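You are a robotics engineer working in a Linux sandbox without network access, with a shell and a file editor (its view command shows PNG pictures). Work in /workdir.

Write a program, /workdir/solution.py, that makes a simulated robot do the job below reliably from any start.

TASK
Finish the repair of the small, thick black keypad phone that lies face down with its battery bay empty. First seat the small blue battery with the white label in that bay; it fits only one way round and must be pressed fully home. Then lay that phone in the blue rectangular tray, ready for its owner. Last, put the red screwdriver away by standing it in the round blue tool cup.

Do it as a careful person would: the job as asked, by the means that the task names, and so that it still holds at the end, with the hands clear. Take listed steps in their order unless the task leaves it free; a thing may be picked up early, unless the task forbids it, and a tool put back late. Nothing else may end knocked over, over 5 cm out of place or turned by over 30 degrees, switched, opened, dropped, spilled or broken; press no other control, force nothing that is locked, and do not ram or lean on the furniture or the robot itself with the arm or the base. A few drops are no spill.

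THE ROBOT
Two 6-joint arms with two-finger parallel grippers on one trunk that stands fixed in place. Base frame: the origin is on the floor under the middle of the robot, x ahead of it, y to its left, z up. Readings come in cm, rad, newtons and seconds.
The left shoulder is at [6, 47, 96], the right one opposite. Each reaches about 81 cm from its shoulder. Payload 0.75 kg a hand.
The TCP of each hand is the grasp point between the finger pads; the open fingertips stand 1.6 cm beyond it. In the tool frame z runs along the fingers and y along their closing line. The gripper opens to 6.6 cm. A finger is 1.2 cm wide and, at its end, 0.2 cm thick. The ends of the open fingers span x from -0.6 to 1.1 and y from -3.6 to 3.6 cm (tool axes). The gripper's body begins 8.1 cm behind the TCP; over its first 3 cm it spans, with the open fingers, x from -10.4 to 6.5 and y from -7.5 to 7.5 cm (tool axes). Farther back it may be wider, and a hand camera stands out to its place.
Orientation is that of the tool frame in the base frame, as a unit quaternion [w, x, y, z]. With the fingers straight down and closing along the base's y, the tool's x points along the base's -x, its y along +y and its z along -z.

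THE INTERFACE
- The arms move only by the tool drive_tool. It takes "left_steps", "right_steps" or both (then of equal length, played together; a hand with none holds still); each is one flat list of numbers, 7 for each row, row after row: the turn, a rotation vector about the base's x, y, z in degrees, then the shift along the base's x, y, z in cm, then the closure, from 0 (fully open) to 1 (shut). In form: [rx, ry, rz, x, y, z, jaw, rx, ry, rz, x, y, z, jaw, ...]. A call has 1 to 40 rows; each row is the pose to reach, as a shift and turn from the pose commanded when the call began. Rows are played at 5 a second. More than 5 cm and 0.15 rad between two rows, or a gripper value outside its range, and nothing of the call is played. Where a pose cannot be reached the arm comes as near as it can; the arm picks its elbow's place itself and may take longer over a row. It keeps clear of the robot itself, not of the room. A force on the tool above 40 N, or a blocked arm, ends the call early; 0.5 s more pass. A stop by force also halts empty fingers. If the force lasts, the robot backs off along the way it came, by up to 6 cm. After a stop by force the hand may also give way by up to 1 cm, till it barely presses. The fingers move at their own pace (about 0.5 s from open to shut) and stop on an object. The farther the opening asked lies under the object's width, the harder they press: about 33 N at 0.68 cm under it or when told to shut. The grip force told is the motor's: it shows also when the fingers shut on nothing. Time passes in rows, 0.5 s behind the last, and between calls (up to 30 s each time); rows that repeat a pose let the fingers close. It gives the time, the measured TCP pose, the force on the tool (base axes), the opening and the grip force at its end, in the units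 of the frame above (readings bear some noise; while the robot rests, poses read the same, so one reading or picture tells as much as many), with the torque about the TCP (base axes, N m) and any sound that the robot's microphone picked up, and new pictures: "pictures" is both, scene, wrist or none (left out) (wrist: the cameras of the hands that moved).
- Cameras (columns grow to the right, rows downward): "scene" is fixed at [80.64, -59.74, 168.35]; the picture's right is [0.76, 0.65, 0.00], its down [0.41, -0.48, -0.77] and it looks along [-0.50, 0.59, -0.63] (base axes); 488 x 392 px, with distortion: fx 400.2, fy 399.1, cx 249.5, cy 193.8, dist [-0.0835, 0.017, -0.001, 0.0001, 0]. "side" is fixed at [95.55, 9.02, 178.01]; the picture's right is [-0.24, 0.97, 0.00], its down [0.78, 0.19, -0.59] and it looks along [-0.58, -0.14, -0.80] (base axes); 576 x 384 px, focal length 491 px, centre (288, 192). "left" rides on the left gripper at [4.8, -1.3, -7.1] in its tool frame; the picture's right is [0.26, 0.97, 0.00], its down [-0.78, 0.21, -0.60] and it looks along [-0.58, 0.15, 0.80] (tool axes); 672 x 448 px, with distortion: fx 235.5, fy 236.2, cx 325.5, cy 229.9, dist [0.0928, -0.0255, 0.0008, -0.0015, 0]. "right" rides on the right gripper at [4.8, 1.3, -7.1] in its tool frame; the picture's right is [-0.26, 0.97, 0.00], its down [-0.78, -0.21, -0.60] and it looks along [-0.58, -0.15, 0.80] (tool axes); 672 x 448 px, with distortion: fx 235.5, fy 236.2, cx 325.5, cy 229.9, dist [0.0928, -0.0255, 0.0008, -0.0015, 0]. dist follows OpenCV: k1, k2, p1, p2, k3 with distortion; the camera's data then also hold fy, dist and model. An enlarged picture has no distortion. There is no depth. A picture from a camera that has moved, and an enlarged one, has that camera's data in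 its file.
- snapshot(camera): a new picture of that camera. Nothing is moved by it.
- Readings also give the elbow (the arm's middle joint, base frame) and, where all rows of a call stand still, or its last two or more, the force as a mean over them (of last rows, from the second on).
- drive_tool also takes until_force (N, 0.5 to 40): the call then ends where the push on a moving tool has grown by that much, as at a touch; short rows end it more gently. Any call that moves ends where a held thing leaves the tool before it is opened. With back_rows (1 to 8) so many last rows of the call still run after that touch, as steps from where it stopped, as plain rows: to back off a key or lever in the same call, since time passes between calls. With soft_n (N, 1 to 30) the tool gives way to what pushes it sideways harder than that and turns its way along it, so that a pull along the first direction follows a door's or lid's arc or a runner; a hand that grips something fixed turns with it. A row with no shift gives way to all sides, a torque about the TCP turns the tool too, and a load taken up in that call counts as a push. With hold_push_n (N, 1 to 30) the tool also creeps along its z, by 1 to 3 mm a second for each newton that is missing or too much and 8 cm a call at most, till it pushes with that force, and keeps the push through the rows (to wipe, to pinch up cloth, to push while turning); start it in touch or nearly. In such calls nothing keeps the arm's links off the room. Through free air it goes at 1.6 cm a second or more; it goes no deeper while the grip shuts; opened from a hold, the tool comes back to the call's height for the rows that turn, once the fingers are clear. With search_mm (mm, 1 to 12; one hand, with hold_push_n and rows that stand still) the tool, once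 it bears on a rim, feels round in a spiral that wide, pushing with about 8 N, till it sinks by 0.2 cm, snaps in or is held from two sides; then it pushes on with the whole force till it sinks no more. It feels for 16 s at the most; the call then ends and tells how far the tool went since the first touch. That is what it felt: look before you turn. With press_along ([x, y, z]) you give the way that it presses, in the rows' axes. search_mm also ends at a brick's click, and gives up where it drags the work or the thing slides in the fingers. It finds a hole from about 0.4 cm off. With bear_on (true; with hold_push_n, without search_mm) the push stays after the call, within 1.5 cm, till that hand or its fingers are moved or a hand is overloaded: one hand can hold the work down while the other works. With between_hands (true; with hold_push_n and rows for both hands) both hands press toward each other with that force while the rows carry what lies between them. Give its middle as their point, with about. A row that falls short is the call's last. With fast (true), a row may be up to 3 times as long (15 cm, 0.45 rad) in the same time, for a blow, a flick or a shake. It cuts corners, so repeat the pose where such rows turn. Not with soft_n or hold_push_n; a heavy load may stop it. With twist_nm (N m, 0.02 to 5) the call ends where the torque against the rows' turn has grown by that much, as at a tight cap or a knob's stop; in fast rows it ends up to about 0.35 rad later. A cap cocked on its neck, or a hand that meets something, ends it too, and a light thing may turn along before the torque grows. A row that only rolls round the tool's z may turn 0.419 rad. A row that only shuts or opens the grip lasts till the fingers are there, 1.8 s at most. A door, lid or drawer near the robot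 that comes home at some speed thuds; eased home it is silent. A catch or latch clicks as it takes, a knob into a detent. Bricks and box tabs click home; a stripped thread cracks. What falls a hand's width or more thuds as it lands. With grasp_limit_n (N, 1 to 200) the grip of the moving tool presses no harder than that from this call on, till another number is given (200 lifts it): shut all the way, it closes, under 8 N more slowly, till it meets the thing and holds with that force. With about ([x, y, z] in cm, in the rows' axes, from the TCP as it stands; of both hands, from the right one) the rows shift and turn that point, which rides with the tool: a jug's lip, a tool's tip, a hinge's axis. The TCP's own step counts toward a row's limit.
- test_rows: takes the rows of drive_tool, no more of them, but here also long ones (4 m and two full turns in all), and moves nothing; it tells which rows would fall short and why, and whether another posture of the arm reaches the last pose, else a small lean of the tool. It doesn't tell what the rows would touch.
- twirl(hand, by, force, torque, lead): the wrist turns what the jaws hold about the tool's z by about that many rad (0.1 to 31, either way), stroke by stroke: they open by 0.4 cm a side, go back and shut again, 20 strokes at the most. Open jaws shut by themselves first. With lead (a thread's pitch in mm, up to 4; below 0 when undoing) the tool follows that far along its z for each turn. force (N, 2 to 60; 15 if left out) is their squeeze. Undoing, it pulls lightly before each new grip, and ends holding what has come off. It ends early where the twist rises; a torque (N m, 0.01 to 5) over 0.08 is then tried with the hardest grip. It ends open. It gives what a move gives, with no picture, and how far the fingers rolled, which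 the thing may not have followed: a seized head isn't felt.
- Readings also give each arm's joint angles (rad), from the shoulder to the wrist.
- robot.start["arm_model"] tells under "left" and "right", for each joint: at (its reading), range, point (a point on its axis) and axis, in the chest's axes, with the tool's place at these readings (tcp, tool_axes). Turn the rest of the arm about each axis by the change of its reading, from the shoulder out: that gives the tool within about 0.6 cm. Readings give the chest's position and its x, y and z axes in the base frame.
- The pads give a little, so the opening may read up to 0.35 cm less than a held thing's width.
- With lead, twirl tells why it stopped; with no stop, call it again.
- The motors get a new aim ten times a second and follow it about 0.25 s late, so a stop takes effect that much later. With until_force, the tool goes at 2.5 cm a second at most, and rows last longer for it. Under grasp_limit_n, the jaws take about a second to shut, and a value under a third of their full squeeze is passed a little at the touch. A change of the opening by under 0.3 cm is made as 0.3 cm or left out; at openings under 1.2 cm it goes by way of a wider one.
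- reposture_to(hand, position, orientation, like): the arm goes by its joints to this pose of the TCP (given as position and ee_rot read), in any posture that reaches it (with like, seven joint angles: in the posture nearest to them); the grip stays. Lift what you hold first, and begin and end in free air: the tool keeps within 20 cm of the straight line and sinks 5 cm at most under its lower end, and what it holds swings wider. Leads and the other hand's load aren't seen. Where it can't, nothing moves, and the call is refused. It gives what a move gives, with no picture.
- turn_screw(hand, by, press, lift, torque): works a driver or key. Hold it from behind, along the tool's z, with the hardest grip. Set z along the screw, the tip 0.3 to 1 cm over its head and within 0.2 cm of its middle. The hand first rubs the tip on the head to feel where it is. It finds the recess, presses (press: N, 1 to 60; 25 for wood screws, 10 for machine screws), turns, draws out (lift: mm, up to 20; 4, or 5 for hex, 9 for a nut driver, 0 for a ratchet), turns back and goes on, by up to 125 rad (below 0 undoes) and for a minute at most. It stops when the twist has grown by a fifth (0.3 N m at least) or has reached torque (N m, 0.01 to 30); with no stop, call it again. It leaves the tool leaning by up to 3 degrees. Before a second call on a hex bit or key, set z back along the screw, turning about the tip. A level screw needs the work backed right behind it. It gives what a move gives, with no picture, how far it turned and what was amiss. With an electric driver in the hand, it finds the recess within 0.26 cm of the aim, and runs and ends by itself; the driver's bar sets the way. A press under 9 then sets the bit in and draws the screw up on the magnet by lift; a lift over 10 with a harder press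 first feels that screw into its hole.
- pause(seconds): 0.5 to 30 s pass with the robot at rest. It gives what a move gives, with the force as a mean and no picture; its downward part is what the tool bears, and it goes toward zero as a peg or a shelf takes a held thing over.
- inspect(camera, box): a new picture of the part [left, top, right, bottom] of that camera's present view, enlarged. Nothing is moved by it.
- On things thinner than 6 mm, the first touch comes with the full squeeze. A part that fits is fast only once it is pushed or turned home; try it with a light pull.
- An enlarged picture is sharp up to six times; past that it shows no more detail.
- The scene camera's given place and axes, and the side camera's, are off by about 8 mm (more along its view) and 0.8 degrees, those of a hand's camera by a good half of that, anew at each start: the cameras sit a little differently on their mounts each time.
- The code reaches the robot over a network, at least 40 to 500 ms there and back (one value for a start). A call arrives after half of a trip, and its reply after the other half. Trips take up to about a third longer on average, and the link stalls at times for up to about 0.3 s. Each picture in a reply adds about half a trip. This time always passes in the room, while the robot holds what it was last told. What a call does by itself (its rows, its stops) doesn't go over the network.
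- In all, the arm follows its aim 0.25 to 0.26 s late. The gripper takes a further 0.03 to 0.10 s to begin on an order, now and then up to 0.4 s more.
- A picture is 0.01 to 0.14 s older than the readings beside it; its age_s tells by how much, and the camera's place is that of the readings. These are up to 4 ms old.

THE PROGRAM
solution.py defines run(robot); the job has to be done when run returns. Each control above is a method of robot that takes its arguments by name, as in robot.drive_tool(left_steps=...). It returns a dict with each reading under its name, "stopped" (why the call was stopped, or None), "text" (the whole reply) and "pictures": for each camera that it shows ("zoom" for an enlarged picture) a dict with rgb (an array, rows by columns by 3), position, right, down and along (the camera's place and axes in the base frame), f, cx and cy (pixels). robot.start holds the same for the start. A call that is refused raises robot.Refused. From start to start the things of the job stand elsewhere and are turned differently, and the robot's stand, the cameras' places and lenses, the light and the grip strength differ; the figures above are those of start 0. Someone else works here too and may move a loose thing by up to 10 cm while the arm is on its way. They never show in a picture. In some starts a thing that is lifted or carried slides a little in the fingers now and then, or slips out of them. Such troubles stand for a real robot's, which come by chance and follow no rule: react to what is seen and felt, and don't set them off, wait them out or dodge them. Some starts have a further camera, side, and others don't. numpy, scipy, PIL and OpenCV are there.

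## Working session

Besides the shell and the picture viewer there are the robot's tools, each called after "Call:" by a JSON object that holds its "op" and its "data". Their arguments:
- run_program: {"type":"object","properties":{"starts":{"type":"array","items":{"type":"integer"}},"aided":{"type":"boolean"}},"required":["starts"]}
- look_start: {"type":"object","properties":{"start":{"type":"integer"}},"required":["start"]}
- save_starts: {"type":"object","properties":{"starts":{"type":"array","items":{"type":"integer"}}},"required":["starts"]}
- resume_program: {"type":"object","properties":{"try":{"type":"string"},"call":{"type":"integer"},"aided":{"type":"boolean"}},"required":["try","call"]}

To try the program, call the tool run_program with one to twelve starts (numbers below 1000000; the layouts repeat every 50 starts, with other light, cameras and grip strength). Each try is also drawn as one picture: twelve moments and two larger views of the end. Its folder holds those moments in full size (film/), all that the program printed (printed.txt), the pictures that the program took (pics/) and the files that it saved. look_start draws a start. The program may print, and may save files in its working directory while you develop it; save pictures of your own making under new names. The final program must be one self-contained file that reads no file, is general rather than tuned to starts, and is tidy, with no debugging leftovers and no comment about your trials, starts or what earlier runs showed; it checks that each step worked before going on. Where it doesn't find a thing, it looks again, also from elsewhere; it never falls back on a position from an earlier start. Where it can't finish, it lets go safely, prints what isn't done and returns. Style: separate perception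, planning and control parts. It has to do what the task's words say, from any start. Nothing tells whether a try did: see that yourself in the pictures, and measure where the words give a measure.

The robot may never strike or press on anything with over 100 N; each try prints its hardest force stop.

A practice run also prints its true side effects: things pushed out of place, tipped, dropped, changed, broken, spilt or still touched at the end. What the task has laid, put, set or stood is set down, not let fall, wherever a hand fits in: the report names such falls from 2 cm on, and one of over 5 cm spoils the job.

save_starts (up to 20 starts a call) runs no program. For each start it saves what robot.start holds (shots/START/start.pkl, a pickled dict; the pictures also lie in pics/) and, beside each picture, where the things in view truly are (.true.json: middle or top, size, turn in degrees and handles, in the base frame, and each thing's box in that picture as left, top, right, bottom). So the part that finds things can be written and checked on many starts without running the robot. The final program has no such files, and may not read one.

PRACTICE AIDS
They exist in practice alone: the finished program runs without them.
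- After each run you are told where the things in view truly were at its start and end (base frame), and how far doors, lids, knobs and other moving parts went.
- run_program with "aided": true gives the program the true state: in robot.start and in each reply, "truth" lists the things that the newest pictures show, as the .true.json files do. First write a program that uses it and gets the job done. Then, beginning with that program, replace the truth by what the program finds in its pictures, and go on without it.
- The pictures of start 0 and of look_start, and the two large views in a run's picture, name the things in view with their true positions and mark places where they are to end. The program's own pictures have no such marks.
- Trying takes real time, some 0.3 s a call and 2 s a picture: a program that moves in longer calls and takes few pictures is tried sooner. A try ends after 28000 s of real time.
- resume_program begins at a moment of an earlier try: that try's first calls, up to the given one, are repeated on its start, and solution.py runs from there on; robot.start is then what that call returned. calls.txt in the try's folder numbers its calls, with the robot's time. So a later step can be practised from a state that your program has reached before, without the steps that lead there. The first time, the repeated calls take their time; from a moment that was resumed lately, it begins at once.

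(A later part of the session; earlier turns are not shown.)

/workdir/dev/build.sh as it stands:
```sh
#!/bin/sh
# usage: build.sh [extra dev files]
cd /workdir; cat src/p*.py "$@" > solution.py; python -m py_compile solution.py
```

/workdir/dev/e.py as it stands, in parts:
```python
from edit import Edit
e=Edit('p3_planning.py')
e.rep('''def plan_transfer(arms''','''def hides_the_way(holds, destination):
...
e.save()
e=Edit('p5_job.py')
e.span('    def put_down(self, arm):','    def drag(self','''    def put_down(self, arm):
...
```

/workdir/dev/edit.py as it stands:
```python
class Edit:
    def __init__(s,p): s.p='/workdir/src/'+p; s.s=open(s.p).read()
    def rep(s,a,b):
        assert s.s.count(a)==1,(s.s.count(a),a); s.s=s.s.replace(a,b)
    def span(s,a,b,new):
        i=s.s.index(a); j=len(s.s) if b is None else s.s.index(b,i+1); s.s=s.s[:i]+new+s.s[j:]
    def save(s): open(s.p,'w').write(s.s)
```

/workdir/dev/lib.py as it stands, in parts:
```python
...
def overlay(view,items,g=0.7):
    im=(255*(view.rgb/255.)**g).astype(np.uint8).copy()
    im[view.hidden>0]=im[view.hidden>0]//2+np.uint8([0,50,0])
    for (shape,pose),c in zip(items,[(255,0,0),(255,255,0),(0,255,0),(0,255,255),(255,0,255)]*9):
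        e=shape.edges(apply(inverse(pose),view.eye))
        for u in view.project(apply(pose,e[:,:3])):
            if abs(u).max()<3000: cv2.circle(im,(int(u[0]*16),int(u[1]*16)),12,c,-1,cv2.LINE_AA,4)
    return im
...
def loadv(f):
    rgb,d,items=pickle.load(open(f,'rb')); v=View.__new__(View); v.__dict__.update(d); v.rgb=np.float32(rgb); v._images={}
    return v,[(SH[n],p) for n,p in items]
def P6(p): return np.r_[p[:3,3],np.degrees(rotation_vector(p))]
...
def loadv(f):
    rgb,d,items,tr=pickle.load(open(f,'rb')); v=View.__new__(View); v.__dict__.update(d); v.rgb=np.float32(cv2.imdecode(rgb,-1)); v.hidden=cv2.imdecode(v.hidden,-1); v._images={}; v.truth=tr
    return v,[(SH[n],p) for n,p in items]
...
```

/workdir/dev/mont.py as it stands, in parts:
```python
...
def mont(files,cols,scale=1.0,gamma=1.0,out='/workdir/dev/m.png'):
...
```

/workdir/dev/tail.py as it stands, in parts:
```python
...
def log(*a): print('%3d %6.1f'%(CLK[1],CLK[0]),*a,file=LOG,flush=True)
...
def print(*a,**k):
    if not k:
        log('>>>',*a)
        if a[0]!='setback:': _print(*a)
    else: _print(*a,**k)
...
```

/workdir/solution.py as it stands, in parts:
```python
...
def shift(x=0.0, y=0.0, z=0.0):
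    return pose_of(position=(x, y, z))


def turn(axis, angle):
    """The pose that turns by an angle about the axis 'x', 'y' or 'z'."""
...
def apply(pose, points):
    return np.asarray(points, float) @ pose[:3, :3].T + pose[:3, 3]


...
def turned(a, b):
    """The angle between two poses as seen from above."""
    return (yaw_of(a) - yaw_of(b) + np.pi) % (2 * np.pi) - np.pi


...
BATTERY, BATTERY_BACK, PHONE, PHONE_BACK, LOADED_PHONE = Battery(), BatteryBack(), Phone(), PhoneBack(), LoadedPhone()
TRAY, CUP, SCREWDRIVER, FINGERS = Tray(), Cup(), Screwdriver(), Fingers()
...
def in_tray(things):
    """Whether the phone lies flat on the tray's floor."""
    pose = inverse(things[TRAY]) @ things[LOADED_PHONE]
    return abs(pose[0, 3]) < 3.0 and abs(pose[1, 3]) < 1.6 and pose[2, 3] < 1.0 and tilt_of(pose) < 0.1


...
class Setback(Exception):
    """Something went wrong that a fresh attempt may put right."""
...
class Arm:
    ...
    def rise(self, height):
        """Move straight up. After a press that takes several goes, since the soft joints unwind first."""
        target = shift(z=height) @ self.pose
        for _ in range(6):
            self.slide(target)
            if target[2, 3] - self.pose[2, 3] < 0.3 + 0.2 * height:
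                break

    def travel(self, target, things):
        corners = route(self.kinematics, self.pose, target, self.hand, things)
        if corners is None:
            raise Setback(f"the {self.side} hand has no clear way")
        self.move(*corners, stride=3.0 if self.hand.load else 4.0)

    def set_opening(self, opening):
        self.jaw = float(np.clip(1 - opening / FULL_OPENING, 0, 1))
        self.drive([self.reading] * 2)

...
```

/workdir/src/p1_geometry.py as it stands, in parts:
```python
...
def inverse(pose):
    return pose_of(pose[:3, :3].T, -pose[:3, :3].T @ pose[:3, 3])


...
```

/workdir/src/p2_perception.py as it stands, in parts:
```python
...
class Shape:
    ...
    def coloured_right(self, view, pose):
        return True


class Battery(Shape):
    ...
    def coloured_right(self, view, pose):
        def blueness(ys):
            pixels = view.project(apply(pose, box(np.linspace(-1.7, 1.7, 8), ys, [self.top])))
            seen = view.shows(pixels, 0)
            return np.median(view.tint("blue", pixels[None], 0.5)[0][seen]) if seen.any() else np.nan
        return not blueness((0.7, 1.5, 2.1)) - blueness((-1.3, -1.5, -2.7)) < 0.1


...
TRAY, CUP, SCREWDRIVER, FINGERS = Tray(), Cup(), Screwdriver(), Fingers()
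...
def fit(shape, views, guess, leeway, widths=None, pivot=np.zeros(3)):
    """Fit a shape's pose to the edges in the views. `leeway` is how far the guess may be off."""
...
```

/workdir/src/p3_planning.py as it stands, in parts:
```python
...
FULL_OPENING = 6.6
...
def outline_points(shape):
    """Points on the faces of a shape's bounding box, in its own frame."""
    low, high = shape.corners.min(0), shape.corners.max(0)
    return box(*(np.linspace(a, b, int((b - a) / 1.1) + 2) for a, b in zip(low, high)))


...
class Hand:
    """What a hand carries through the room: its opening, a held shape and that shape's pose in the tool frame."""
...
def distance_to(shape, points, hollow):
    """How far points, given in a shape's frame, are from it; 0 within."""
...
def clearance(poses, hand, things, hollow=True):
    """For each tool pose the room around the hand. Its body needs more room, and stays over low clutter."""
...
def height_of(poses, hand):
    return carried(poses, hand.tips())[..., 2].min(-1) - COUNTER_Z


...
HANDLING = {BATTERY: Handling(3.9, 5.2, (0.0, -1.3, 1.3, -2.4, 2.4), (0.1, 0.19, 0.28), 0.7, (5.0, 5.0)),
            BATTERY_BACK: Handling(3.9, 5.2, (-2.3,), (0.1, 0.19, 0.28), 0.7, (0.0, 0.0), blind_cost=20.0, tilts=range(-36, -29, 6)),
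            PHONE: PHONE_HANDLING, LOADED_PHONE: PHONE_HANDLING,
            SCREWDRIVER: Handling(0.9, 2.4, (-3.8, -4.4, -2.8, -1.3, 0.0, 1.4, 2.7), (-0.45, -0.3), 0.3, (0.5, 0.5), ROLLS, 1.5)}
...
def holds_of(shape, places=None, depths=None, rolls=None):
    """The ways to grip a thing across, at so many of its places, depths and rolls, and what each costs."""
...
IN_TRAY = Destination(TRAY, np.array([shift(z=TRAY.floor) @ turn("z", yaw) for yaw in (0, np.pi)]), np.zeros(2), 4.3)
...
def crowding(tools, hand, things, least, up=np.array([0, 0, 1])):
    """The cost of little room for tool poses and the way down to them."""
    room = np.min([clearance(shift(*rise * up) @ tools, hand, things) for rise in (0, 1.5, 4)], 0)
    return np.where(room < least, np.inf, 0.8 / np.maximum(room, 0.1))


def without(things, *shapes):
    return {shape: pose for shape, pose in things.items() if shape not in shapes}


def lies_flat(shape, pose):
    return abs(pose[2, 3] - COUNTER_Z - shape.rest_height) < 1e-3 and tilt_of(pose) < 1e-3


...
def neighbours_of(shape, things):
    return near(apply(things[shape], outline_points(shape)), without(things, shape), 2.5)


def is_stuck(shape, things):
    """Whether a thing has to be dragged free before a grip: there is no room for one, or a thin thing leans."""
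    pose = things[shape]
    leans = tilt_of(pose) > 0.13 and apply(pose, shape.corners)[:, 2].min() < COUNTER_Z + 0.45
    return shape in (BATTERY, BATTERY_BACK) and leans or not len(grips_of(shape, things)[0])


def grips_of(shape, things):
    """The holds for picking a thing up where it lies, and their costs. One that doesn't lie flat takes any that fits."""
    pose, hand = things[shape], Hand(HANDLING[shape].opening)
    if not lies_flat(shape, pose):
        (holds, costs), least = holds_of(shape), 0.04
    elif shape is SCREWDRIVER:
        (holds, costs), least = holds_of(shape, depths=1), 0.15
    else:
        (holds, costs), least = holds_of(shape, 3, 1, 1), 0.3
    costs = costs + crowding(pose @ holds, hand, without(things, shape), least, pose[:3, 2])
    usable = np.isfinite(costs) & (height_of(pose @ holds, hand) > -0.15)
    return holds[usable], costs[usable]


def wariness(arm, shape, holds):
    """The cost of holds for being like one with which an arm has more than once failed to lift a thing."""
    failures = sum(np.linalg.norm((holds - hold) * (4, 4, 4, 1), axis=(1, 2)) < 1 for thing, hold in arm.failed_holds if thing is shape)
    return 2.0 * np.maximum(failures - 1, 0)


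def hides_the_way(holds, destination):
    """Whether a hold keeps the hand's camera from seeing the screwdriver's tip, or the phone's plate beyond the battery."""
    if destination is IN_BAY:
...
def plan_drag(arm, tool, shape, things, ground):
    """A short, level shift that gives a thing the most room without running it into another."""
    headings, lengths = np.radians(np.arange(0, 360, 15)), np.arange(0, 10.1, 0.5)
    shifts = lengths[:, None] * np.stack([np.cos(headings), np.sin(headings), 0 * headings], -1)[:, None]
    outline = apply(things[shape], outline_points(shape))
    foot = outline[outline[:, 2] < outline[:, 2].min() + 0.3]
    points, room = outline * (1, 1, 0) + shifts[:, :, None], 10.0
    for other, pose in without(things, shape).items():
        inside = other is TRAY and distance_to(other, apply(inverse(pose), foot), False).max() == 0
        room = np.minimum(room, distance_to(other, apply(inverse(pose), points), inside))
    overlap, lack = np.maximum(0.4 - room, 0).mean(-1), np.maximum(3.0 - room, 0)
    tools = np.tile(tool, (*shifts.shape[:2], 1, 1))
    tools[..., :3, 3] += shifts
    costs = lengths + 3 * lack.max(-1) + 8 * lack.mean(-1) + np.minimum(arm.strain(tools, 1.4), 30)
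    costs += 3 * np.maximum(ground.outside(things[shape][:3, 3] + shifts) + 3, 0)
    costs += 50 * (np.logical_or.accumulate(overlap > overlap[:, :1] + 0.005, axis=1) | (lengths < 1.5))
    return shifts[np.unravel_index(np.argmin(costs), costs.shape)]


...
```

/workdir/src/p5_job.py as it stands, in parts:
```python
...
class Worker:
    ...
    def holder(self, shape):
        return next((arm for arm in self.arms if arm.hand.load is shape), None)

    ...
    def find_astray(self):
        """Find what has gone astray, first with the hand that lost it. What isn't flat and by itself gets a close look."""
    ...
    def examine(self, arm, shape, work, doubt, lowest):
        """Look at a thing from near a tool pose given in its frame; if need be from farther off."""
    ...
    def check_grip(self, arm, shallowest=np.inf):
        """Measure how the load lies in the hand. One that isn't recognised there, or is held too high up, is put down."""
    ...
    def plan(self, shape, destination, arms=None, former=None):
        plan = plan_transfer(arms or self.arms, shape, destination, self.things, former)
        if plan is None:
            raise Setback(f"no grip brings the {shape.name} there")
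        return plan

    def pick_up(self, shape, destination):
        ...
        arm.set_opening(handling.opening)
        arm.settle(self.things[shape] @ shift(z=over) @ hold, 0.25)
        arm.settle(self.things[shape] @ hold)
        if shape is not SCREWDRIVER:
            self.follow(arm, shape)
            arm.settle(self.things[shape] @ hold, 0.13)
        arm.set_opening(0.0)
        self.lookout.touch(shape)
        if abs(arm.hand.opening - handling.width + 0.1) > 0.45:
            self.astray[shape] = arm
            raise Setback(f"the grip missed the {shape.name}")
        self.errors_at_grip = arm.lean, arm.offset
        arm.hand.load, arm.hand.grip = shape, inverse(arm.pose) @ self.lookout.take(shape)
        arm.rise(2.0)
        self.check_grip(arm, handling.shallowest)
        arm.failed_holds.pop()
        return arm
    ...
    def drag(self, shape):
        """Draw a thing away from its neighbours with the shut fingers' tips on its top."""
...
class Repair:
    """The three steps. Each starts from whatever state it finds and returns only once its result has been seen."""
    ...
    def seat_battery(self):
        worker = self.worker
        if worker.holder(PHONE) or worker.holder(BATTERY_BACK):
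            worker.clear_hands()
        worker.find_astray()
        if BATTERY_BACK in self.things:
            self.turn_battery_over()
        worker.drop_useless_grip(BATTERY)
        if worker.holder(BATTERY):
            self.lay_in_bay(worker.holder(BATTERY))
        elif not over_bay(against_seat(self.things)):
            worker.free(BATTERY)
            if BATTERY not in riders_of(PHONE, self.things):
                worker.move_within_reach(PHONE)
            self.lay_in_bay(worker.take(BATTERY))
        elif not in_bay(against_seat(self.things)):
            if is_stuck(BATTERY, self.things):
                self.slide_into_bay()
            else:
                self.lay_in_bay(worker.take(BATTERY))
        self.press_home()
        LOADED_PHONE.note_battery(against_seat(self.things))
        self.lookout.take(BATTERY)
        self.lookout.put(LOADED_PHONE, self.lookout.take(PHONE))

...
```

```bash
cd /workdir/dev; sed -n 20,60p lib.py; cat mont.py; ls ../runs/058_start1070/v03[79]* ../runs/058_start1070/v04[13]*; cat ../runs/0[345]*/log.txt | grep -c "Tray_FAIL"; grep -l "Tray_FAIL" ../runs/05[2378]*/log.txt
```

```text
    rgb,d,items=pickle.load(open(f,'rb')); v=View.__new__(View); v.__dict__.update(d); v.rgb=np.float32(rgb); v._images={}
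    return v,[(SH[n],p) for n,p in items]
def P6(p): return np.r_[p[:3,3],np.degrees(rotation_vector(p))]
SH={type(s).__name__:s for s in (BATTERY,BATTERY_BACK,PHONE,PHONE_BACK,LOADED_PHONE,TRAY,CUP,SCREWDRIVER)}
def loadv(f):
    rgb,d,items,tr=pickle.load(open(f,'rb')); v=View.__new__(View); v.__dict__.update(d); v.rgb=np.float32(cv2.imdecode(rgb,-1)); v.hidden=cv2.imdecode(v.hidden,-1); v._images={}; v.truth=tr
    return v,[(SH[n],p) for n,p in items]
def detail(v,sh,pose,width=None,g=0.7):
    im=(255*(v.rgb/255.)**g).astype(np.uint8).copy(); im[v.hidden>0]=im[v.hidden>0]//2+np.uint8([0,50,0])
    m=measure_edges(sh,v,pose,width or sh.search_widths[-1])
    if m is None: return im
    pts,nor,tg,found,rad=m[:5]; px=v.project(apply(pose,pts)); miss=np.sum((px-tg)*nor,1)/rad
    for u,f,mm in zip(px,found,miss):
        c=(0,255,0) if f and abs(mm)<0.45 else (255,160,0) if f else (255,0,0)
        cv2.circle(im,(int(u[0]*16),int(u[1]*16)),24,c,-1,cv2.LINE_AA,4)
    return im
import sys,cv2,numpy as np,glob
def mont(files,cols,scale=1.0,gamma=1.0,out='/workdir/dev/m.png'):
    ims=[]
    for f in files:
        im=cv2.imread(f) if isinstance(f,str) else f[:,:,::-1].copy()
        if gamma!=1: im=(255*(im/255.)**gamma).astype(np.uint8)
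        im=cv2.resize(im,None,fx=scale,fy=scale,interpolation=cv2.INTER_AREA if scale<1 else cv2.INTER_CUBIC)
        if isinstance(f,str): cv2.putText(im,f.split('/')[-1][:-4],(4,14),0,0.5,(0,255,255),1)
        ims.append(im)
    H=max(i.shape[0] for i in ims); W=max(i.shape[1] for i in ims)
    rows=(len(ims)+cols-1)//cols
    m=np.zeros((H*rows,W*cols,3),np.uint8)
    for k,im in enumerate(ims): m[k//cols*H:k//cols*H+im.shape[0],k%cols*W:k%cols*W+im.shape[1]]=im
    cv2.imwrite(out,m)
if __name__=='__main__':
    mont(sys.argv[4:],int(sys.argv[1]),float(sys.argv[2]),float(sys.argv[3]))
../runs/058_start1070/v037_Tray_FAIL.pkl
../runs/058_start1070/v039_Tray.pkl
../runs/058_start1070/v041_Tray_FAIL.pkl
../runs/058_start1070/v043_Tray.pkl
124
../runs/052_start528/log.txt
../runs/052_start531/log.txt
../runs/052_start532/log.txt
../runs/052_start534/log.txt
../runs/053_start542/log.txt
../runs/057_start1049/log.txt
../runs/057_start1054/log.txt
../runs/057_start1056/log.txt
../runs/057_start1059/log.txt
../runs/058_start1061/log.txt
../runs/058_start1064/log.txt
../runs/058_start1066/log.txt
../runs/058_start1069/log.txt
../runs/058_start1070/log.txt
```

```bash
cd /workdir/dev; for f in $(grep -l "Tray_FAIL" ../runs/05[2378]*/log.txt); do echo $f; grep -B2 "Tray_FAIL" $f | grep "viewpoint\|Tray_FAIL" | cut -c1-90; done | head -70; python - <<'EOF'
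from lib import *
ims=[]
for n in ('v037_Tray_FAIL','v039_Tray','v041_Tray_FAIL','v043_Tray'):
    v,it=loadv('../runs/058_start1070/%s.pkl'%n); ims.append(overlay(v,it[:1]))
    s=fit(TRAY,[v],it[0][1],(2,2,1,.08,.08,.24)); print(n,s.support,s.seen,TRAY.coloured_right(v,s.pose),P6(inverse(it[0][1])@s.pose))
mont(ims,2,0.8)
EOF
```

```text
../runs/052_start528/log.txt
129  206.4 v047_Tray_FAIL doubt 3.1839120861493475
133  211.7 v050_Tray_FAIL doubt 2.4503611086167685
../runs/052_start531/log.txt
151  273.6 v049_Tray_FAIL doubt 1.0059073163646832
../runs/052_start532/log.txt
153  233.3 v048_Tray_FAIL doubt 2.0
../runs/052_start534/log.txt
 85  124.8 v032_Tray_FAIL doubt 1.0858521278208062
118  176.7 v044_Tray_FAIL doubt 2.7904962598885446
126  181.6 v048_Tray_FAIL doubt 1.0043352390817732
../runs/053_start542/log.txt
156  300.0 v048_Tray_FAIL doubt 3.1738884209135767
164  308.8 v052_Tray_FAIL doubt 1.1224147741584871
../runs/057_start1049/log.txt
147  259.0 v050_Tray_FAIL doubt 2.972082880833251
155  267.1 v054_Tray_FAIL doubt 1.0612817865689859
../runs/057_start1054/log.txt
102  177.7 v034_Tray_FAIL doubt 2.0
160  273.7 v054_Tray_FAIL doubt 0.9245062150478045
../runs/057_start1056/log.txt
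144  206.6 v053_Tray_FAIL doubt 1.0927101882844201
../runs/057_start1059/log.txt
281  468.7 v114_Tray_FAIL doubt 2.0
../runs/058_start1061/log.txt
106  149.5   viewpoint ['tray'] [-1.84 -9.19  4.6 ]
108  158.0 v037_Tray_FAIL doubt 2.543768234296941
../runs/058_start1064/log.txt
111  182.3   viewpoint ['tray'] [ 0.   -1.84  6.07]
114  192.7 v039_Tray_FAIL doubt 2.1356993970324125
../runs/058_start1066/log.txt
235  358.0 v092_Tray_FAIL doubt 2.7952633300062137
243  363.5 v096_Tray_FAIL doubt 0.9790329728034237
../runs/058_start1069/log.txt
 18   34.1 v009_Tray_FAIL doubt 2.0
../runs/058_start1070/log.txt
115  165.4   viewpoint ['tray'] [-3.67 -7.35  4.6 ]
118  179.1 v037_Tray_FAIL doubt 2.4607332417768304
124  185.2   viewpoint ['tray'] [-3.17 -4.76  4.3 ]
126  194.9 v041_Tray_FAIL doubt 0.7961814853624362
173  272.8   viewpoint ['tray'] [0.   3.67 4.6 ]
175  277.3 v055_Tray_FAIL doubt 1.9819655015700872
178  277.3   viewpoint ['tray'] [-4.67  4.67  6.6 ]
180  281.2 v056_Tray_FAIL doubt 2.858036767217676
183  281.2   viewpoint ['tray'] [-4.88  4.88  8.6 ]
185  284.5 v057_Tray_FAIL doubt 3.114918628869248
223  352.0   viewpoint ['tray', 'phone w'] [0.   0.   1.82]
225  356.2 v070_Tray_FAIL doubt 0.8
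274  439.2   viewpoint ['tray', 'phone w'] [-1.94 -5.81  8.28]
276  444.9 v087_Tray_FAIL doubt 3.47516870496604
279  447.9   viewpoint ['tray', 'phone w'] [ 2.44 -4.88 12.85]
281  452.0 v089_Tray_FAIL doubt 3.8567710468430456
284  452.0   viewpoint ['tray', 'phone w'] [ 2.44 -2.44 14.85]
286  455.8 v090_Tray_FAIL doubt 4.128832999683975
289  455.8   viewpoint ['tray', 'phone w'] [ 2.44 -4.88 16.85]
291  459.6 v091_Tray_FAIL doubt 4.409559666363494
296  459.6 v093_Tray_FAIL doubt 2.0
301  468.0 v095_Tray_FAIL doubt 2.0
305  468.0 v096_Tray_FAIL doubt 2.0
307  468.0 v097_Tray_FAIL doubt 2.0
314  468.0 v098_Tray_FAIL doubt 2.0
344  512.9   viewpoint ['tray'] [-3.67 -3.68  4.6 ]
346  518.5 v109_Tray_FAIL doubt 2.052889500333609
349  518.5   viewpoint ['tray'] [-9.35 -9.35  6.6 ]
351  522.5 v110_Tray_FAIL doubt 3.598186789471526
355  522.5   viewpoint ['tray'] [-3.67  3.68  4.6 ]
357  533.1 v112_Tray_FAIL doubt 2.059797437046086
360  533.1   viewpoint ['tray'] [ -7.01 -14.02  11.27]
362  540.8 v113_Tray_FAIL doubt 3.9125829855834193
365  540.8   viewpoint ['tray'] [ -7.31 -12.19  10.55]
v037_Tray_FAIL 0.9230769230769231 0.14139190265868384 True [-0.3  -0.75  0.65 -0.99 -1.23 -1.35]
v039_Tray 0.9682539682539683 0.5900747875428963 True [ 0.   -0.01 -0.    0.   -0.02  0.01]
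v041_Tray_FAIL 0.4838709677419355 0.27682979522960277 False [ 0.59  1.3  -0.08 -0.84  0.79 -2.52]
v043_Tray 0.9772727272727273 0.44149607454661094 True [ 0.    0.01 -0.   -0.06  0.02 -0.05]
```

View /workdir/dev/m.png

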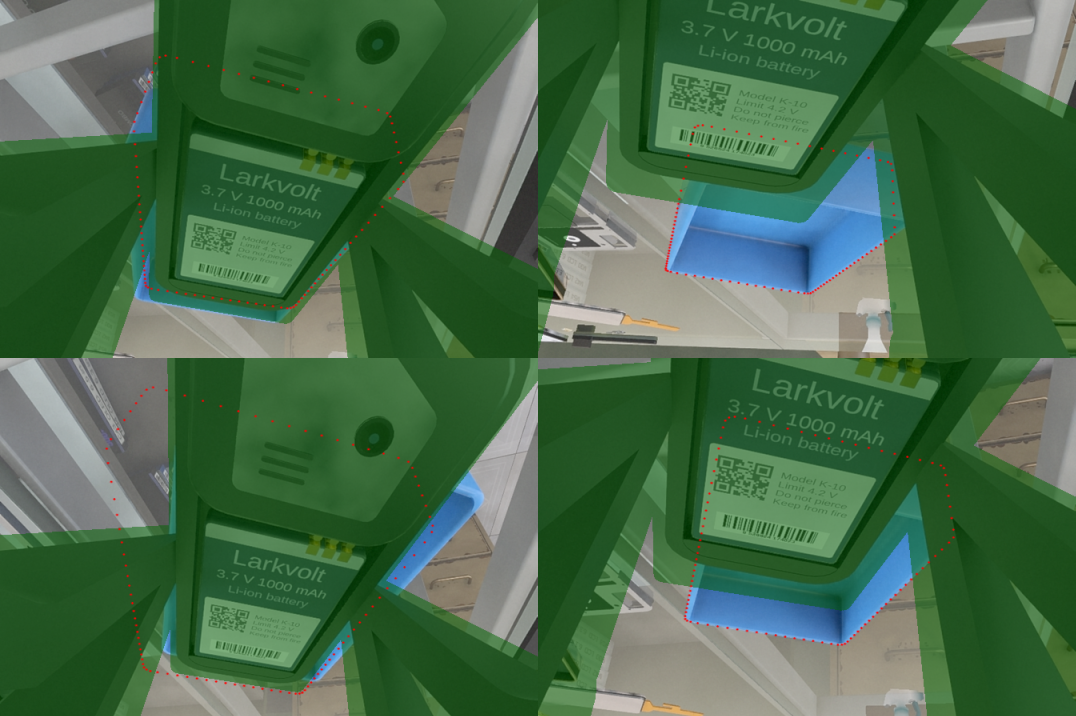

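```bash
cd /workdir/dev; python - <<'EOF'
from edit import Edit
e=Edit('p3_planning.py')
e.span('def grips_of(shape, things):','def wariness(','''def grips_of(shape, things):
    """The holds for picking a thing up where it lies, and their costs. One that doesn't lie flat takes any that fits.

    The fingers need room all the way in, so that they do not pinch the tray's wall along with the thing.
    """
    pose, handling = things[shape], HANDLING[shape]
    if not lies_flat(shape, pose):
        (holds, costs), least = holds_of(shape), 0.04
    elif shape is SCREWDRIVER:
        (holds, costs), least = holds_of(shape, depths=1), 0.15
    else:
        (holds, costs), least = holds_of(shape, 3, 1, 1), 0.3
    tools, hand = pose @ holds, Hand(handling.opening)
    costs = costs + crowding(tools, hand, without(things, shape), least, pose[:3, 2])
    usable = np.isfinite(costs) & (height_of(tools, hand) > -0.15)
    if TRAY in neighbours_of(shape, things):
        for opening in np.arange(handling.width, handling.opening, 0.4):
            usable &= clearance(tools, Hand(opening), {TRAY: things[TRAY]}) > 0
    return holds[usable], costs[usable]


''')
e.rep('''def is_stuck(shape, things):''','''def has_foot_in_tray(shape, things):
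    """Whether a thing's lowest part is inside the tray."""
    outline = apply(inverse(things[TRAY]) @ things[shape], outline_points(shape))
    foot = outline[outline[:, 2] < outline[:, 2].min() + 0.3].mean(0)
    return distance_to(TRAY, foot + (0, 0, 1), False) == 0


def hangs_in_tray(things):
    """Whether the phone leans on the tray's rim from within, turned so that it would fit."""
    fits = abs(np.sin(turned(things[LOADED_PHONE], things[TRAY]))) < 0.42
    return fits and has_foot_in_tray(LOADED_PHONE, things) and not in_tray(things)


def is_stuck(shape, things):''')
e.rep('''    """A short, level shift that gives a thing the most room without running it into another."""
''','''    """A short, level shift that gives a thing the most room without running it into another."""
    if has_foot_in_tray(shape, things):
        return (things[TRAY] - things[shape])[:3, 3] * (1, 1, 0)
''')
e.rep('''    outline = apply(things[shape], outline_points(shape))
    foot = outline[outline[:, 2] < outline[:, 2].min() + 0.3]
    points, room = outline * (1, 1, 0) + shifts[:, :, None], 10.0
    for other, pose in without(things, shape).items():
        inside = other is TRAY and distance_to(other, apply(inverse(pose), foot), False).max() == 0
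        room = np.minimum(room, distance_to(other, apply(inverse(pose), points), inside))
''','''    points, room = apply(things[shape], outline_points(shape)) * (1, 1, 0) + shifts[:, :, None], 10.0
    for other, pose in without(things, shape).items():
        room = np.minimum(room, distance_to(other, apply(inverse(pose), points), False))
''')
e.save()
e=Edit('p5_job.py')
e.rep('if abs(arm.hand.opening - handling.width + 0.1) > 0.45:','if not -0.55 < arm.hand.opening - handling.width < 0.1:')
e.rep('''        worker.find_astray()
        if worker.holder(LOADED_PHONE) or not in_tray(self.things):''','''        worker.find_astray()
        if not worker.holder(LOADED_PHONE) and hangs_in_tray(self.things):
            worker.drag(LOADED_PHONE)
        if worker.holder(LOADED_PHONE) or not in_tray(self.things):''')
e.save()
EOF
cat > rim.py <<'EOF'

_low=Repair.lower_into_tray
_R=[0]
def _low2(s,arm):
    if _R[0]: return _low(s,arm)
    w=s.worker
    goal=w.plan(LOADED_PHONE,IN_TRAY).goal
    w.examine(arm,TRAY,goal@inverse(arm.hand.grip),0.8,4.6)
    w.check_grip(arm)
    rng=np.random.default_rng(int(abs(s.things[TRAY][0,3])*1000))
    while True:
        dx,dy=rng.uniform(-4.8,4.8),rng.uniform(-6,6)
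        if (abs(dx)>2.3 or abs(dy)>0.9) and apply(s.things[TRAY],(dx,dy,0))[0]>32: break
    d=shift(dx,dy,4.4)@turn('z',rng.normal()*0.15)
    log('>>> OFFSET',P6(d))
    arm.travel(s.things[TRAY]@d@goal@inverse(arm.hand.grip),s.things)
    _R[0]=1
    load=arm.hand.load; arm.hand.load=None
    arm.set_opening(FULL_OPENING); arm.rise(0.6); arm.set_opening(0); arm.hand.load=load
    raise Setback('injected')
Repair.lower_into_tray=_low2
Repair.stand_screwdriver=lambda s:None
EOF
cd ..; dev/build.sh dev/tail.py dev/rim.py; grep -n "^def in_tray" -A4 solution.py
```

```text
791:def in_tray(things):
792-    """Whether the phone lies flat on the tray's floor."""
793-    pose = inverse(things[TRAY]) @ things[LOADED_PHONE]
794-    return abs(pose[0, 3]) < 3.0 and abs(pose[1, 3]) < 1.6 and pose[2, 3] < 1.0 and tilt_of(pose) < 0.1
795-
```

```bash
cd /workdir/dev; python - <<'EOF'
from edit import Edit
e=Edit('p3_planning.py')
e.rep('''    """Whether a thing's lowest part is inside the tray."""
''','''    """Whether a thing's lowest part is down in the tray."""
''')
e.rep('''    return distance_to(TRAY, foot + (0, 0, 1), False) == 0
''','''    return foot[2] < 2.5 and distance_to(TRAY, foot, False) == 0
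''')
e.rep('''    """A short, level shift that gives a thing the most room without running it into another."""
    if has_foot_in_tray(shape, things):
''','''    """A short, level shift that gives a thing the most room without running it into another."""
    inside = has_foot_in_tray(shape, things)
    if inside and shape is LOADED_PHONE:
''')
e.rep('''apply(inverse(pose), points), False))
    overlap''','''apply(inverse(pose), points), inside and other is TRAY))
    overlap''')
e.save()
EOF
cd ..; dev/build.sh dev/tail.py dev/rim.py
```

```text
(no output)
```

Call:
{"op": "run_program", "data": {"starts": [655,657,658,661,667,670,671,653], "aided": true}}

```text
start 655: the program ran to its end; ended at 170 s after 101 calls; force stops 0; side effects: none; picture: runs/059_start655/film.png
truly, at the start (base frame, cm): keypad phone middle [32.6, -3.9, 90.7], turned -38.0 degrees; blue parts tray middle [36.9, 24.8, 91.7], turned -129.0 degrees; red screwdriver middle [47.0, 7.0, 90.5], turned -168.0 degrees; blue tool cup middle [64.3, 8.4, 94.3], turned -86.0 degrees; swivel cap middle [45.8, 12.6, 90.6], turned to -0.0 degrees (shut 0.0, open 360.0); silver middle frame middle [54.6, 31.2, 90.3], turned -2.0 degrees; blue battery middle [44.0, -18.0, 90.3], turned -90.0 degrees; old screen middle [61.1, -36.5, 90.1], turned -91.0 degrees; white glue tube middle [62.0, -36.1, 91.4], turned -78.0 degrees; torch box lid middle [67.6, -46.6, 95.3], turned to -0.0 degrees (shut 0.0, open 105.0); head torch middle [67.5, -46.8, 92.3], turned -84.0 degrees; plum 6.5 inch screen guard middle [60.0, -26.4, 90.0], turned -77.0 degrees; clear torch box middle [67.6, -46.7, 92.3], turned -84.0 degrees
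truly, at the end (base frame, cm): keypad phone middle [37.8, 25.4, 91.1], turned -131.0 degrees; blue parts tray middle [36.9, 24.8, 91.7], turned -129.0 degrees; red screwdriver middle [47.0, 7.0, 90.5], turned -168.0 degrees; blue tool cup middle [64.3, 8.4, 94.3], turned -86.0 degrees; blue battery middle [36.6, 26.4, 91.5], turned -131.0 degrees; power button middle [38.3, 21.4, 91.1], slid to -0.0 (shut 0.0, open 0.1); silver middle frame middle [54.6, 31.2, 90.3], turned -2.0 degrees; swivel cap middle [45.8, 12.6, 90.6], turned to -0.0 degrees (shut 0.0, open 360.0); old screen middle [61.1, -36.5, 90.1], turned -91.0 degrees; white glue tube middle [62.0, -36.1, 91.4], turned -78.0 degrees; plum 6.5 inch screen guard middle [60.0, -26.4, 90.0], turned -77.0 degrees
truly, parts that move: swivel cap turns from 0 (shut) to 360 (open) degrees: -0 at the start, -0 to -0 on the way, -0 at the end; torch box lid turns from 0 (shut) to 105 (open) degrees: -0 at the start, -0 to -0 on the way, -0 at the end; left board screw turns from 0 (shut) to 1080 (open) degrees: 0 at the start, 0 to 0 on the way, 0 at the end; right board screw turns from 0 (shut) to 1080 (open) degrees: 0 at the start, 0 to 0 on the way, 0 at the end; swivel cap turns from 0 (shut) to 360 (open) degrees: -0 at the start, -0 to -0 on the way, -0 at the end; swivel cap turns from 0 (shut) to 360 (open) degrees: 0 at the start, 0 to 0 on the way, 0 at the end; tweezers leg turns from 0 (shut) to 3 (open) degrees: 3 at the start, 3 to 3 on the way, 3 at the end; power button slides from 0 (shut) to 1 (open) mm: -0 at the start, -0 to -0 on the way, -0 at the end
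Done: the battery is home, the phone lies in the tray and the screwdriver stands in the cup.

start 657: the program ran to its end; ended at 210 s after 129 calls; force stops 0; side effects: none; picture: runs/059_start657/film.png
truly, at the start (base frame, cm): keypad phone middle [37.0, -6.8, 90.7], turned -124.0 degrees; blue parts tray middle [31.9, 16.0, 91.7], turned 64.0 degrees; red screwdriver middle [45.8, 7.6, 90.5], turned -164.0 degrees; blue tool cup middle [53.8, 12.2, 94.3], turned 17.0 degrees; swivel cap middle [44.2, 13.1, 90.6], turned to -0.0 degrees (shut 0.0, open 360.0); blue battery middle [44.0, -18.0, 90.3], turned -90.0 degrees; old screen middle [61.1, -36.5, 90.1], turned -91.0 degrees; white glue tube middle [62.0, -36.1, 91.4], turned -78.0 degrees; torch box lid middle [67.6, -46.6, 95.3], turned to -0.0 degrees (shut 0.0, open 105.0); head torch middle [67.5, -46.8, 92.3], turned -84.0 degrees; silver middle frame middle [54.6, 31.2, 90.3], turned -2.0 degrees; plum 6.5 inch screen guard middle [60.0, -26.4, 90.0], turned -77.0 degrees; clear torch box middle [67.6, -46.7, 92.3], turned -84.0 degrees
truly, at the end (base frame, cm): keypad phone middle [31.9, 15.3, 91.1], turned -117.0 degrees; blue parts tray middle [31.9, 16.0, 91.7], turned 64.0 degrees; red screwdriver middle [45.8, 7.6, 90.5], turned -164.0 degrees; blue tool cup middle [53.8, 12.2, 94.3], turned 17.0 degrees; blue battery middle [30.6, 16.0, 91.5], turned -117.0 degrees; silver middle frame middle [54.6, 31.2, 90.3], turned -2.0 degrees; swivel cap middle [44.2, 13.1, 90.6], turned to -0.0 degrees (shut 0.0, open 360.0); old screen middle [61.1, -36.5, 90.1], turned -91.0 degrees; white glue tube middle [62.0, -36.1, 91.4], turned -78.0 degrees; plum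 6.5 inch screen guard middle [60.0, -26.4, 90.0], turned -77.0 degrees
truly, parts that move: swivel cap turns from 0 (shut) to 360 (open) degrees: -0 at the start, -0 to -0 on the way, -0 at the end; torch box lid turns from 0 (shut) to 105 (open) degrees: -0 at the start, -0 to -0 on the way, -0 at the end; power button slides from 0 (shut) to 1 (open) mm: -0 at the start, -0 to -0 on the way, -0 at the end; swivel cap turns from 0 (shut) to 360 (open) degrees: -0 at the start, -0 to -0 on the way, -0 at the end; swivel cap turns from 0 (shut) to 360 (open) degrees: 0 at the start, 0 to 0 on the way, 0 at the end; tweezers leg turns from 0 (shut) to 3 (open) degrees: 3 at the start, 3 to 3 on the way, 3 at the end; left board screw turns from 0 (shut) to 1080 (open) degrees: 0 at the start, 0 to 0 on the way, 0 at the end
Done: the battery is home, the phone lies in the tray and the screwdriver stands in the cup.

start 658: the program ran to its end; ended at 250 s after 145 calls; force stops 0; side effects: none; picture: runs/059_start658/film.png
truly, at the start (base frame, cm): keypad phone middle [34.3, -3.2, 90.7], turned -123.0 degrees; blue parts tray middle [36.2, 23.6, 91.7], turned -30.0 degrees; red screwdriver middle [50.3, 7.6, 90.5], turned -101.0 degrees; blue tool cup middle [61.1, 7.5, 94.3], turned -90.0 degrees; swivel cap middle [44.7, 8.7, 90.6], turned to -0.0 degrees (shut 0.0, open 360.0); silver middle frame middle [54.6, 31.2, 90.3], turned -2.0 degrees; blue battery middle [44.0, -18.0, 90.3], turned -90.0 degrees; old screen middle [61.1, -36.5, 90.1], turned -91.0 degrees; white glue tube middle [62.0, -36.1, 91.4], turned -78.0 degrees; torch box lid middle [67.6, -46.6, 95.3], turned to -0.0 degrees (shut 0.0, open 105.0); head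 torch middle [67.5, -46.8, 92.3], turned -84.0 degrees; plum 6.5 inch screen guard middle [60.0, -26.4, 90.0], turned -77.0 degrees; clear torch box middle [67.6, -46.7, 92.3], turned -84.0 degrees
truly, at the end (base frame, cm): keypad phone middle [36.2, 23.5, 91.1], turned -31.0 degrees; blue parts tray middle [36.2, 23.6, 91.7], turned -30.0 degrees; red screwdriver middle [50.3, 7.6, 90.5], turned -101.0 degrees; blue tool cup middle [61.1, 7.5, 94.3], turned -90.0 degrees; blue battery middle [35.4, 22.2, 91.5], turned -31.0 degrees; silver middle frame middle [54.6, 31.2, 90.3], turned -2.0 degrees; old screen middle [61.1, -36.5, 90.1], turned -91.0 degrees; white glue tube middle [62.0, -36.1, 91.4], turned -78.0 degrees; swivel cap middle [44.7, 8.7, 90.6], turned to -0.0 degrees (shut 0.0, open 360.0); plum 6.5 inch screen guard middle [60.0, -26.4, 90.0], turned -77.0 degrees
truly, parts that move: swivel cap turns from 0 (shut) to 360 (open) degrees: -0 at the start, -0 to -0 on the way, -0 at the end; torch box lid turns from 0 (shut) to 105 (open) degrees: -0 at the start, -0 to -0 on the way, -0 at the end; power button slides from 0 (shut) to 1 (open) mm: -0 at the start, -0 to -0 on the way, -0 at the end; left board screw turns from 0 (shut) to 1080 (open) degrees: 0 at the start, 0 to 0 on the way, 0 at the end; swivel cap turns from 0 (shut) to 360 (open) degrees: -0 at the start, -0 to -0 on the way, -0 at the end; swivel cap turns from 0 (shut) to 360 (open) degrees: 0 at the start, 0 to 0 on the way, 0 at the end; tweezers leg turns from 0 (shut) to 3 (open) degrees: 3 at the start, 3 to 3 on the way, 3 at the end
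Done: the battery is home, the phone lies in the tray and the screwdriver stands in the cup.

start 661: the program ran to its end; ended at 236 s after 140 calls; force stops 0; side effects: none; picture: runs/059_start661/film.png
truly, at the start (base frame, cm): keypad phone middle [32.0, -6.4, 90.7], turned -127.0 degrees; blue parts tray middle [39.6, 23.4, 91.7], turned -20.0 degrees; red screwdriver middle [38.2, 4.3, 90.5], turned 105.0 degrees; blue tool cup middle [53.6, 12.3, 94.3], turned -38.0 degrees; blue battery middle [44.0, -18.0, 90.3], turned -90.0 degrees; swivel cap middle [43.8, 5.8, 90.6], turned to -0.0 degrees (shut 0.0, open 360.0); silver middle frame middle [54.6, 31.2, 90.3], turned -2.0 degrees; phone battery middle [59.2, -7.1, 90.7], turned -36.0 degrees; opened phone middle [59.9, -6.1, 90.8], turned -36.0 degrees; red work mat top [61.3, -17.3, 90.3], turned -90.0 degrees; red peel tab middle [65.7, 27.2, 90.9], turned -161.0 degrees
truly, at the end (base frame, cm): keypad phone middle [39.6, 23.1, 91.1], turned -20.0 degrees; blue parts tray middle [39.6, 23.4, 91.7], turned -20.0 degrees; red screwdriver middle [38.2, 4.3, 90.5], turned 105.0 degrees; blue tool cup middle [53.6, 12.3, 94.3], turned -38.0 degrees; blue battery middle [39.1, 21.6, 91.5], turned -20.0 degrees; power button middle [43.1, 25.0, 91.1], slid to -0.0 (shut 0.0, open 0.1); silver middle frame middle [54.6, 31.2, 90.3], turned -2.0 degrees; old screen middle [61.1, -36.5, 90.1], turned -91.0 degrees; white glue tube middle [62.0, -36.2, 91.4], turned -78.0 degrees; plum 6.5 inch screen guard middle [60.0, -26.4, 90.0], turned -77.0 degrees
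truly, parts that move: swivel cap turns from 0 (shut) to 360 (open) degrees: -0 at the start, -0 to -0 on the way, -0 at the end; left board screw turns from 0 (shut) to 1080 (open) degrees: 0 at the start, 0 to 0 on the way, 0 at the end; swivel cap turns from 0 (shut) to 360 (open) degrees: -0 at the start, -0 to -0 on the way, -0 at the end; swivel cap turns from 0 (shut) to 360 (open) degrees: 0 at the start, 0 to 0 on the way, 0 at the end; tweezers leg turns from 0 (shut) to 3 (open) degrees: 3 at the start, 3 to 3 on the way, 3 at the end; power button slides from 0 (shut) to 1 (open) mm: -0 at the start, -0 to -0 on the way, -0 at the end
Done: the battery is home, the phone lies in the tray and the screwdriver stands in the cup.

start 667: the program ran to its end; ended at 592 s after 402 calls; force stops 0; side effects: none; picture: runs/059_start667/film.png
truly, at the start (base frame, cm): keypad phone middle [42.9, -2.1, 90.7], turned 54.0 degrees; blue parts tray middle [34.8, 25.0, 91.7], turned -151.0 degrees; red screwdriver middle [38.9, 7.1, 90.5], turned 73.0 degrees; blue tool cup middle [61.1, 7.5, 94.3], turned -90.0 degrees; blue battery middle [44.0, -18.0, 90.3], turned -90.0 degrees; swivel cap middle [44.4, 5.4, 90.6], turned to -0.0 degrees (shut 0.0, open 360.0); silver middle frame middle [54.6, 31.2, 90.3], turned -2.0 degrees; phone battery middle [59.2, -7.1, 90.7], turned -36.0 degrees; opened phone middle [59.9, -6.1, 90.8], turned -36.0 degrees; red work mat top [61.3, -17.3, 90.3], turned -90.0 degrees
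truly, at the end (base frame, cm): keypad phone middle [34.2, 25.1, 91.1], turned 28.0 degrees; blue parts tray middle [34.8, 25.0, 91.7], turned -151.0 degrees; red screwdriver middle [38.9, 7.1, 90.5], turned 73.0 degrees; blue tool cup middle [61.1, 7.5, 94.3], turned -90.0 degrees; blue battery middle [34.9, 23.7, 91.5], turned 29.0 degrees; silver middle frame middle [54.6, 31.2, 90.3], turned -2.0 degrees; old screen middle [61.1, -36.5, 90.1], turned -91.0 degrees; white glue tube middle [62.0, -36.2, 91.4], turned -78.0 degrees; plum 6.5 inch screen guard middle [60.0, -26.4, 90.0], turned -77.0 degrees
truly, parts that move: swivel cap turns from 0 (shut) to 360 (open) degrees: -0 at the start, -0 to -0 on the way, -0 at the end; power button slides from 0 (shut) to 1 (open) mm: -0 at the start, -0 to -0 on the way, -0 at the end; swivel cap turns from 0 (shut) to 360 (open) degrees: -0 at the start, -0 to -0 on the way, -0 at the end; swivel cap turns from 0 (shut) to 360 (open) degrees: 0 at the start, 0 to 0 on the way, 0 at the end; tweezers leg turns from 0 (shut) to 3 (open) degrees: 3 at the start, 3 to 3 on the way, 3 at the end; SIM tray slides from 0 (shut) to 22 (open) mm: 0 at the start, 0 to 0 on the way, 0 at the end; left board screw turns from 0 (shut) to 1080 (open) degrees: 0 at the start, 0 to 0 on the way, 0 at the end; remover switch slides from 0 (shut) to 6 (open) mm: -0 at the start, -0 to -0 on the way, -0 at the end
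Done: the battery is home, the phone lies in the tray and the screwdriver stands in the cup.

start 670: the program ran to its end; ended at 233 s after 152 calls; force stops 0; side effects: none; picture: runs/059_start670/film.png
truly, at the start (base frame, cm): keypad phone middle [33.1, -6.3, 90.7], turned 42.0 degrees; blue parts tray middle [38.2, 31.6, 91.7], turned 148.0 degrees; red screwdriver middle [32.5, 5.8, 90.5], turned 118.0 degrees; blue tool cup middle [54.0, 8.2, 94.3], turned 0.0 degrees; swivel cap middle [37.6, 8.5, 90.6], turned to -0.0 degrees (shut 0.0, open 360.0); blue battery middle [44.0, -18.0, 90.3], turned -90.0 degrees; silver middle frame middle [54.6, 31.2, 90.3], turned -2.0 degrees; phone battery middle [59.2, -7.1, 90.7], turned -36.0 degrees; opened phone middle [59.9, -6.1, 90.8], turned -36.0 degrees; red work mat top [61.3, -17.3, 90.3], turned -90.0 degrees
truly, at the end (base frame, cm): keypad phone middle [38.4, 31.6, 91.1], turned 148.0 degrees; blue parts tray middle [38.2, 31.6, 91.7], turned 148.0 degrees; red screwdriver middle [32.5, 5.8, 90.5], turned 118.0 degrees; blue tool cup middle [54.0, 8.2, 94.3], turned 0.0 degrees; blue battery middle [39.3, 32.9, 91.5], turned 148.0 degrees; silver middle frame middle [54.6, 31.2, 90.3], turned -2.0 degrees; swivel cap middle [37.6, 8.5, 90.6], turned to -0.0 degrees (shut 0.0, open 360.0); old screen middle [61.1, -36.5, 90.1], turned -91.0 degrees; white glue tube middle [62.0, -36.2, 91.4], turned -78.0 degrees; plum 6.5 inch screen guard middle [60.0, -26.4, 90.0], turned -77.0 degrees
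truly, parts that move: swivel cap turns from 0 (shut) to 360 (open) degrees: -0 at the start, -0 to -0 on the way, -0 at the end; torch box lid turns from 0 (shut) to 105 (open) degrees: -0 at the start, -0 to -0 on the way, -0 at the end; left board screw turns from 0 (shut) to 1080 (open) degrees: 0 at the start, 0 to 0 on the way, 0 at the end; swivel cap turns from 0 (shut) to 360 (open) degrees: -0 at the start, -0 to -0 on the way, -0 at the end; swivel cap turns from 0 (shut) to 360 (open) degrees: 0 at the start, 0 to 0 on the way, 0 at the end; tweezers leg turns from 0 (shut) to 3 (open) degrees: 3 at the start, 3 to 3 on the way, 3 at the end; remover switch slides from 0 (shut) to 6 (open) mm: -0 at the start, -0 to -0 on the way, -0 at the end
Done: the battery is home, the phone lies in the tray and the screwdriver stands in the cup.

start 671: the program ran to its end; ended at 282 s after 174 calls; force stops 0; side effects: none; picture: runs/059_start671/film.png
truly, at the start (base frame, cm): keypad phone middle [36.2, -11.6, 90.7], turned -145.0 degrees; blue parts tray middle [38.3, 18.7, 91.7], turned -80.0 degrees; red screwdriver middle [43.1, 6.3, 90.5], turned 128.0 degrees; blue tool cup middle [66.1, 7.5, 94.3], turned -90.0 degrees; swivel cap middle [47.6, 9.8, 90.6], turned to -0.0 degrees (shut 0.0, open 360.0); blue battery middle [49.0, -18.0, 90.3], turned -90.0 degrees
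truly, at the end (base frame, cm): keypad phone middle [38.3, 18.8, 91.1], turned 101.0 degrees; blue parts tray middle [38.3, 18.7, 91.7], turned -80.0 degrees; red screwdriver middle [43.1, 6.3, 90.5], turned 128.0 degrees; blue tool cup middle [66.1, 7.5, 94.3], turned -90.0 degrees; blue battery middle [39.9, 19.0, 91.5], turned 101.0 degrees; silver middle frame middle [59.6, 31.2, 90.3], turned -2.0 degrees; swivel cap middle [47.6, 9.8, 90.6], turned to -0.0 degrees (shut 0.0, open 360.0)
truly, parts that move: swivel cap turns from 0 (shut) to 360 (open) degrees: -0 at the start, -0 to -0 on the way, -0 at the end; swivel cap turns from 0 (shut) to 360 (open) degrees: -0 at the start, -0 to -0 on the way, -0 at the end; swivel cap turns from 0 (shut) to 360 (open) degrees: 0 at the start, 0 to 0 on the way, 0 at the end; power button slides from 0 (shut) to 1 (open) mm: -0 at the start, -0 to -0 on the way, -0 at the end; left board screw turns from 0 (shut) to 1080 (open) degrees: 0 at the start, 0 to 0 on the way, 0 at the end; right board screw turns from 0 (shut) to 1080 (open) degrees: 0 at the start, 0 to 0 on the way, 0 at the end; tweezers leg turns from 0 (shut) to 3 (open) degrees: 3 at the start, 3 to 3 on the way, 3 at the end
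Done: the battery is home, the phone lies in the tray and the screwdriver stands in the cup.

start 653: the program ran to its end; ended at 267 s after 176 calls; force stops 0; side effects: none; picture: runs/059_start653/film.png
truly, at the start (base frame, cm): keypad phone middle [35.3, -1.0, 90.7], turned 8.0 degrees; blue parts tray middle [34.9, 29.6, 91.7], turned -36.0 degrees; red screwdriver middle [32.3, 8.8, 90.5], turned -93.0 degrees; blue tool cup middle [54.1, 18.9, 94.3], turned -80.0 degrees; swivel cap middle [26.5, 9.0, 90.6], turned to -0.0 degrees (shut 0.0, open 360.0); silver middle frame middle [54.6, 36.2, 90.3], turned -2.0 degrees; torch box lid middle [67.6, -41.6, 95.3], turned to -0.0 degrees (shut 0.0, open 105.0); old screen middle [61.1, -31.5, 90.1], turned -91.0 degrees; white glue tube middle [62.0, -31.1, 91.4], turned -78.0 degrees; head torch middle [67.5, -41.8, 92.3], turned -84.0 degrees; blue battery middle [44.0, -13.0, 90.3], turned -90.0 degrees
truly, at the end (base frame, cm): keypad phone middle [35.0, 29.6, 91.1], turned -36.0 degrees; blue parts tray middle [34.9, 29.6, 91.7], turned -36.0 degrees; red screwdriver middle [32.3, 8.8, 90.5], turned -93.0 degrees; blue tool cup middle [54.1, 18.9, 94.3], turned -80.0 degrees; blue battery middle [34.0, 28.3, 91.5], turned -36.0 degrees; silver middle frame middle [54.6, 36.2, 90.3], turned -2.0 degrees; swivel cap middle [26.5, 9.0, 90.6], turned to -0.0 degrees (shut 0.0, open 360.0); old screen middle [61.1, -31.5, 90.1], turned -91.0 degrees; white glue tube middle [62.0, -31.1, 91.4], turned -78.0 degrees
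truly, parts that move: swivel cap turns from 0 (shut) to 360 (open) degrees: -0 at the start, -0 to -0 on the way, -0 at the end; torch box lid turns from 0 (shut) to 105 (open) degrees: -0 at the start, -0 to -0 on the way, -0 at the end; power button slides from 0 (shut) to 1 (open) mm: -0 at the start, -0 to -0 on the way, -0 at the end; swivel cap turns from 0 (shut) to 360 (open) degrees: -0 at the start, -0 to -0 on the way, -0 at the end; swivel cap turns from 0 (shut) to 360 (open) degrees: 0 at the start, 0 to 0 on the way, 0 at the end; tweezers leg turns from 0 (shut) to 3 (open) degrees: 3 at the start, 3 to 3 on the way, 3 at the end
Done: the battery is home, the phone lies in the tray and the screwdriver stands in the cup.
```

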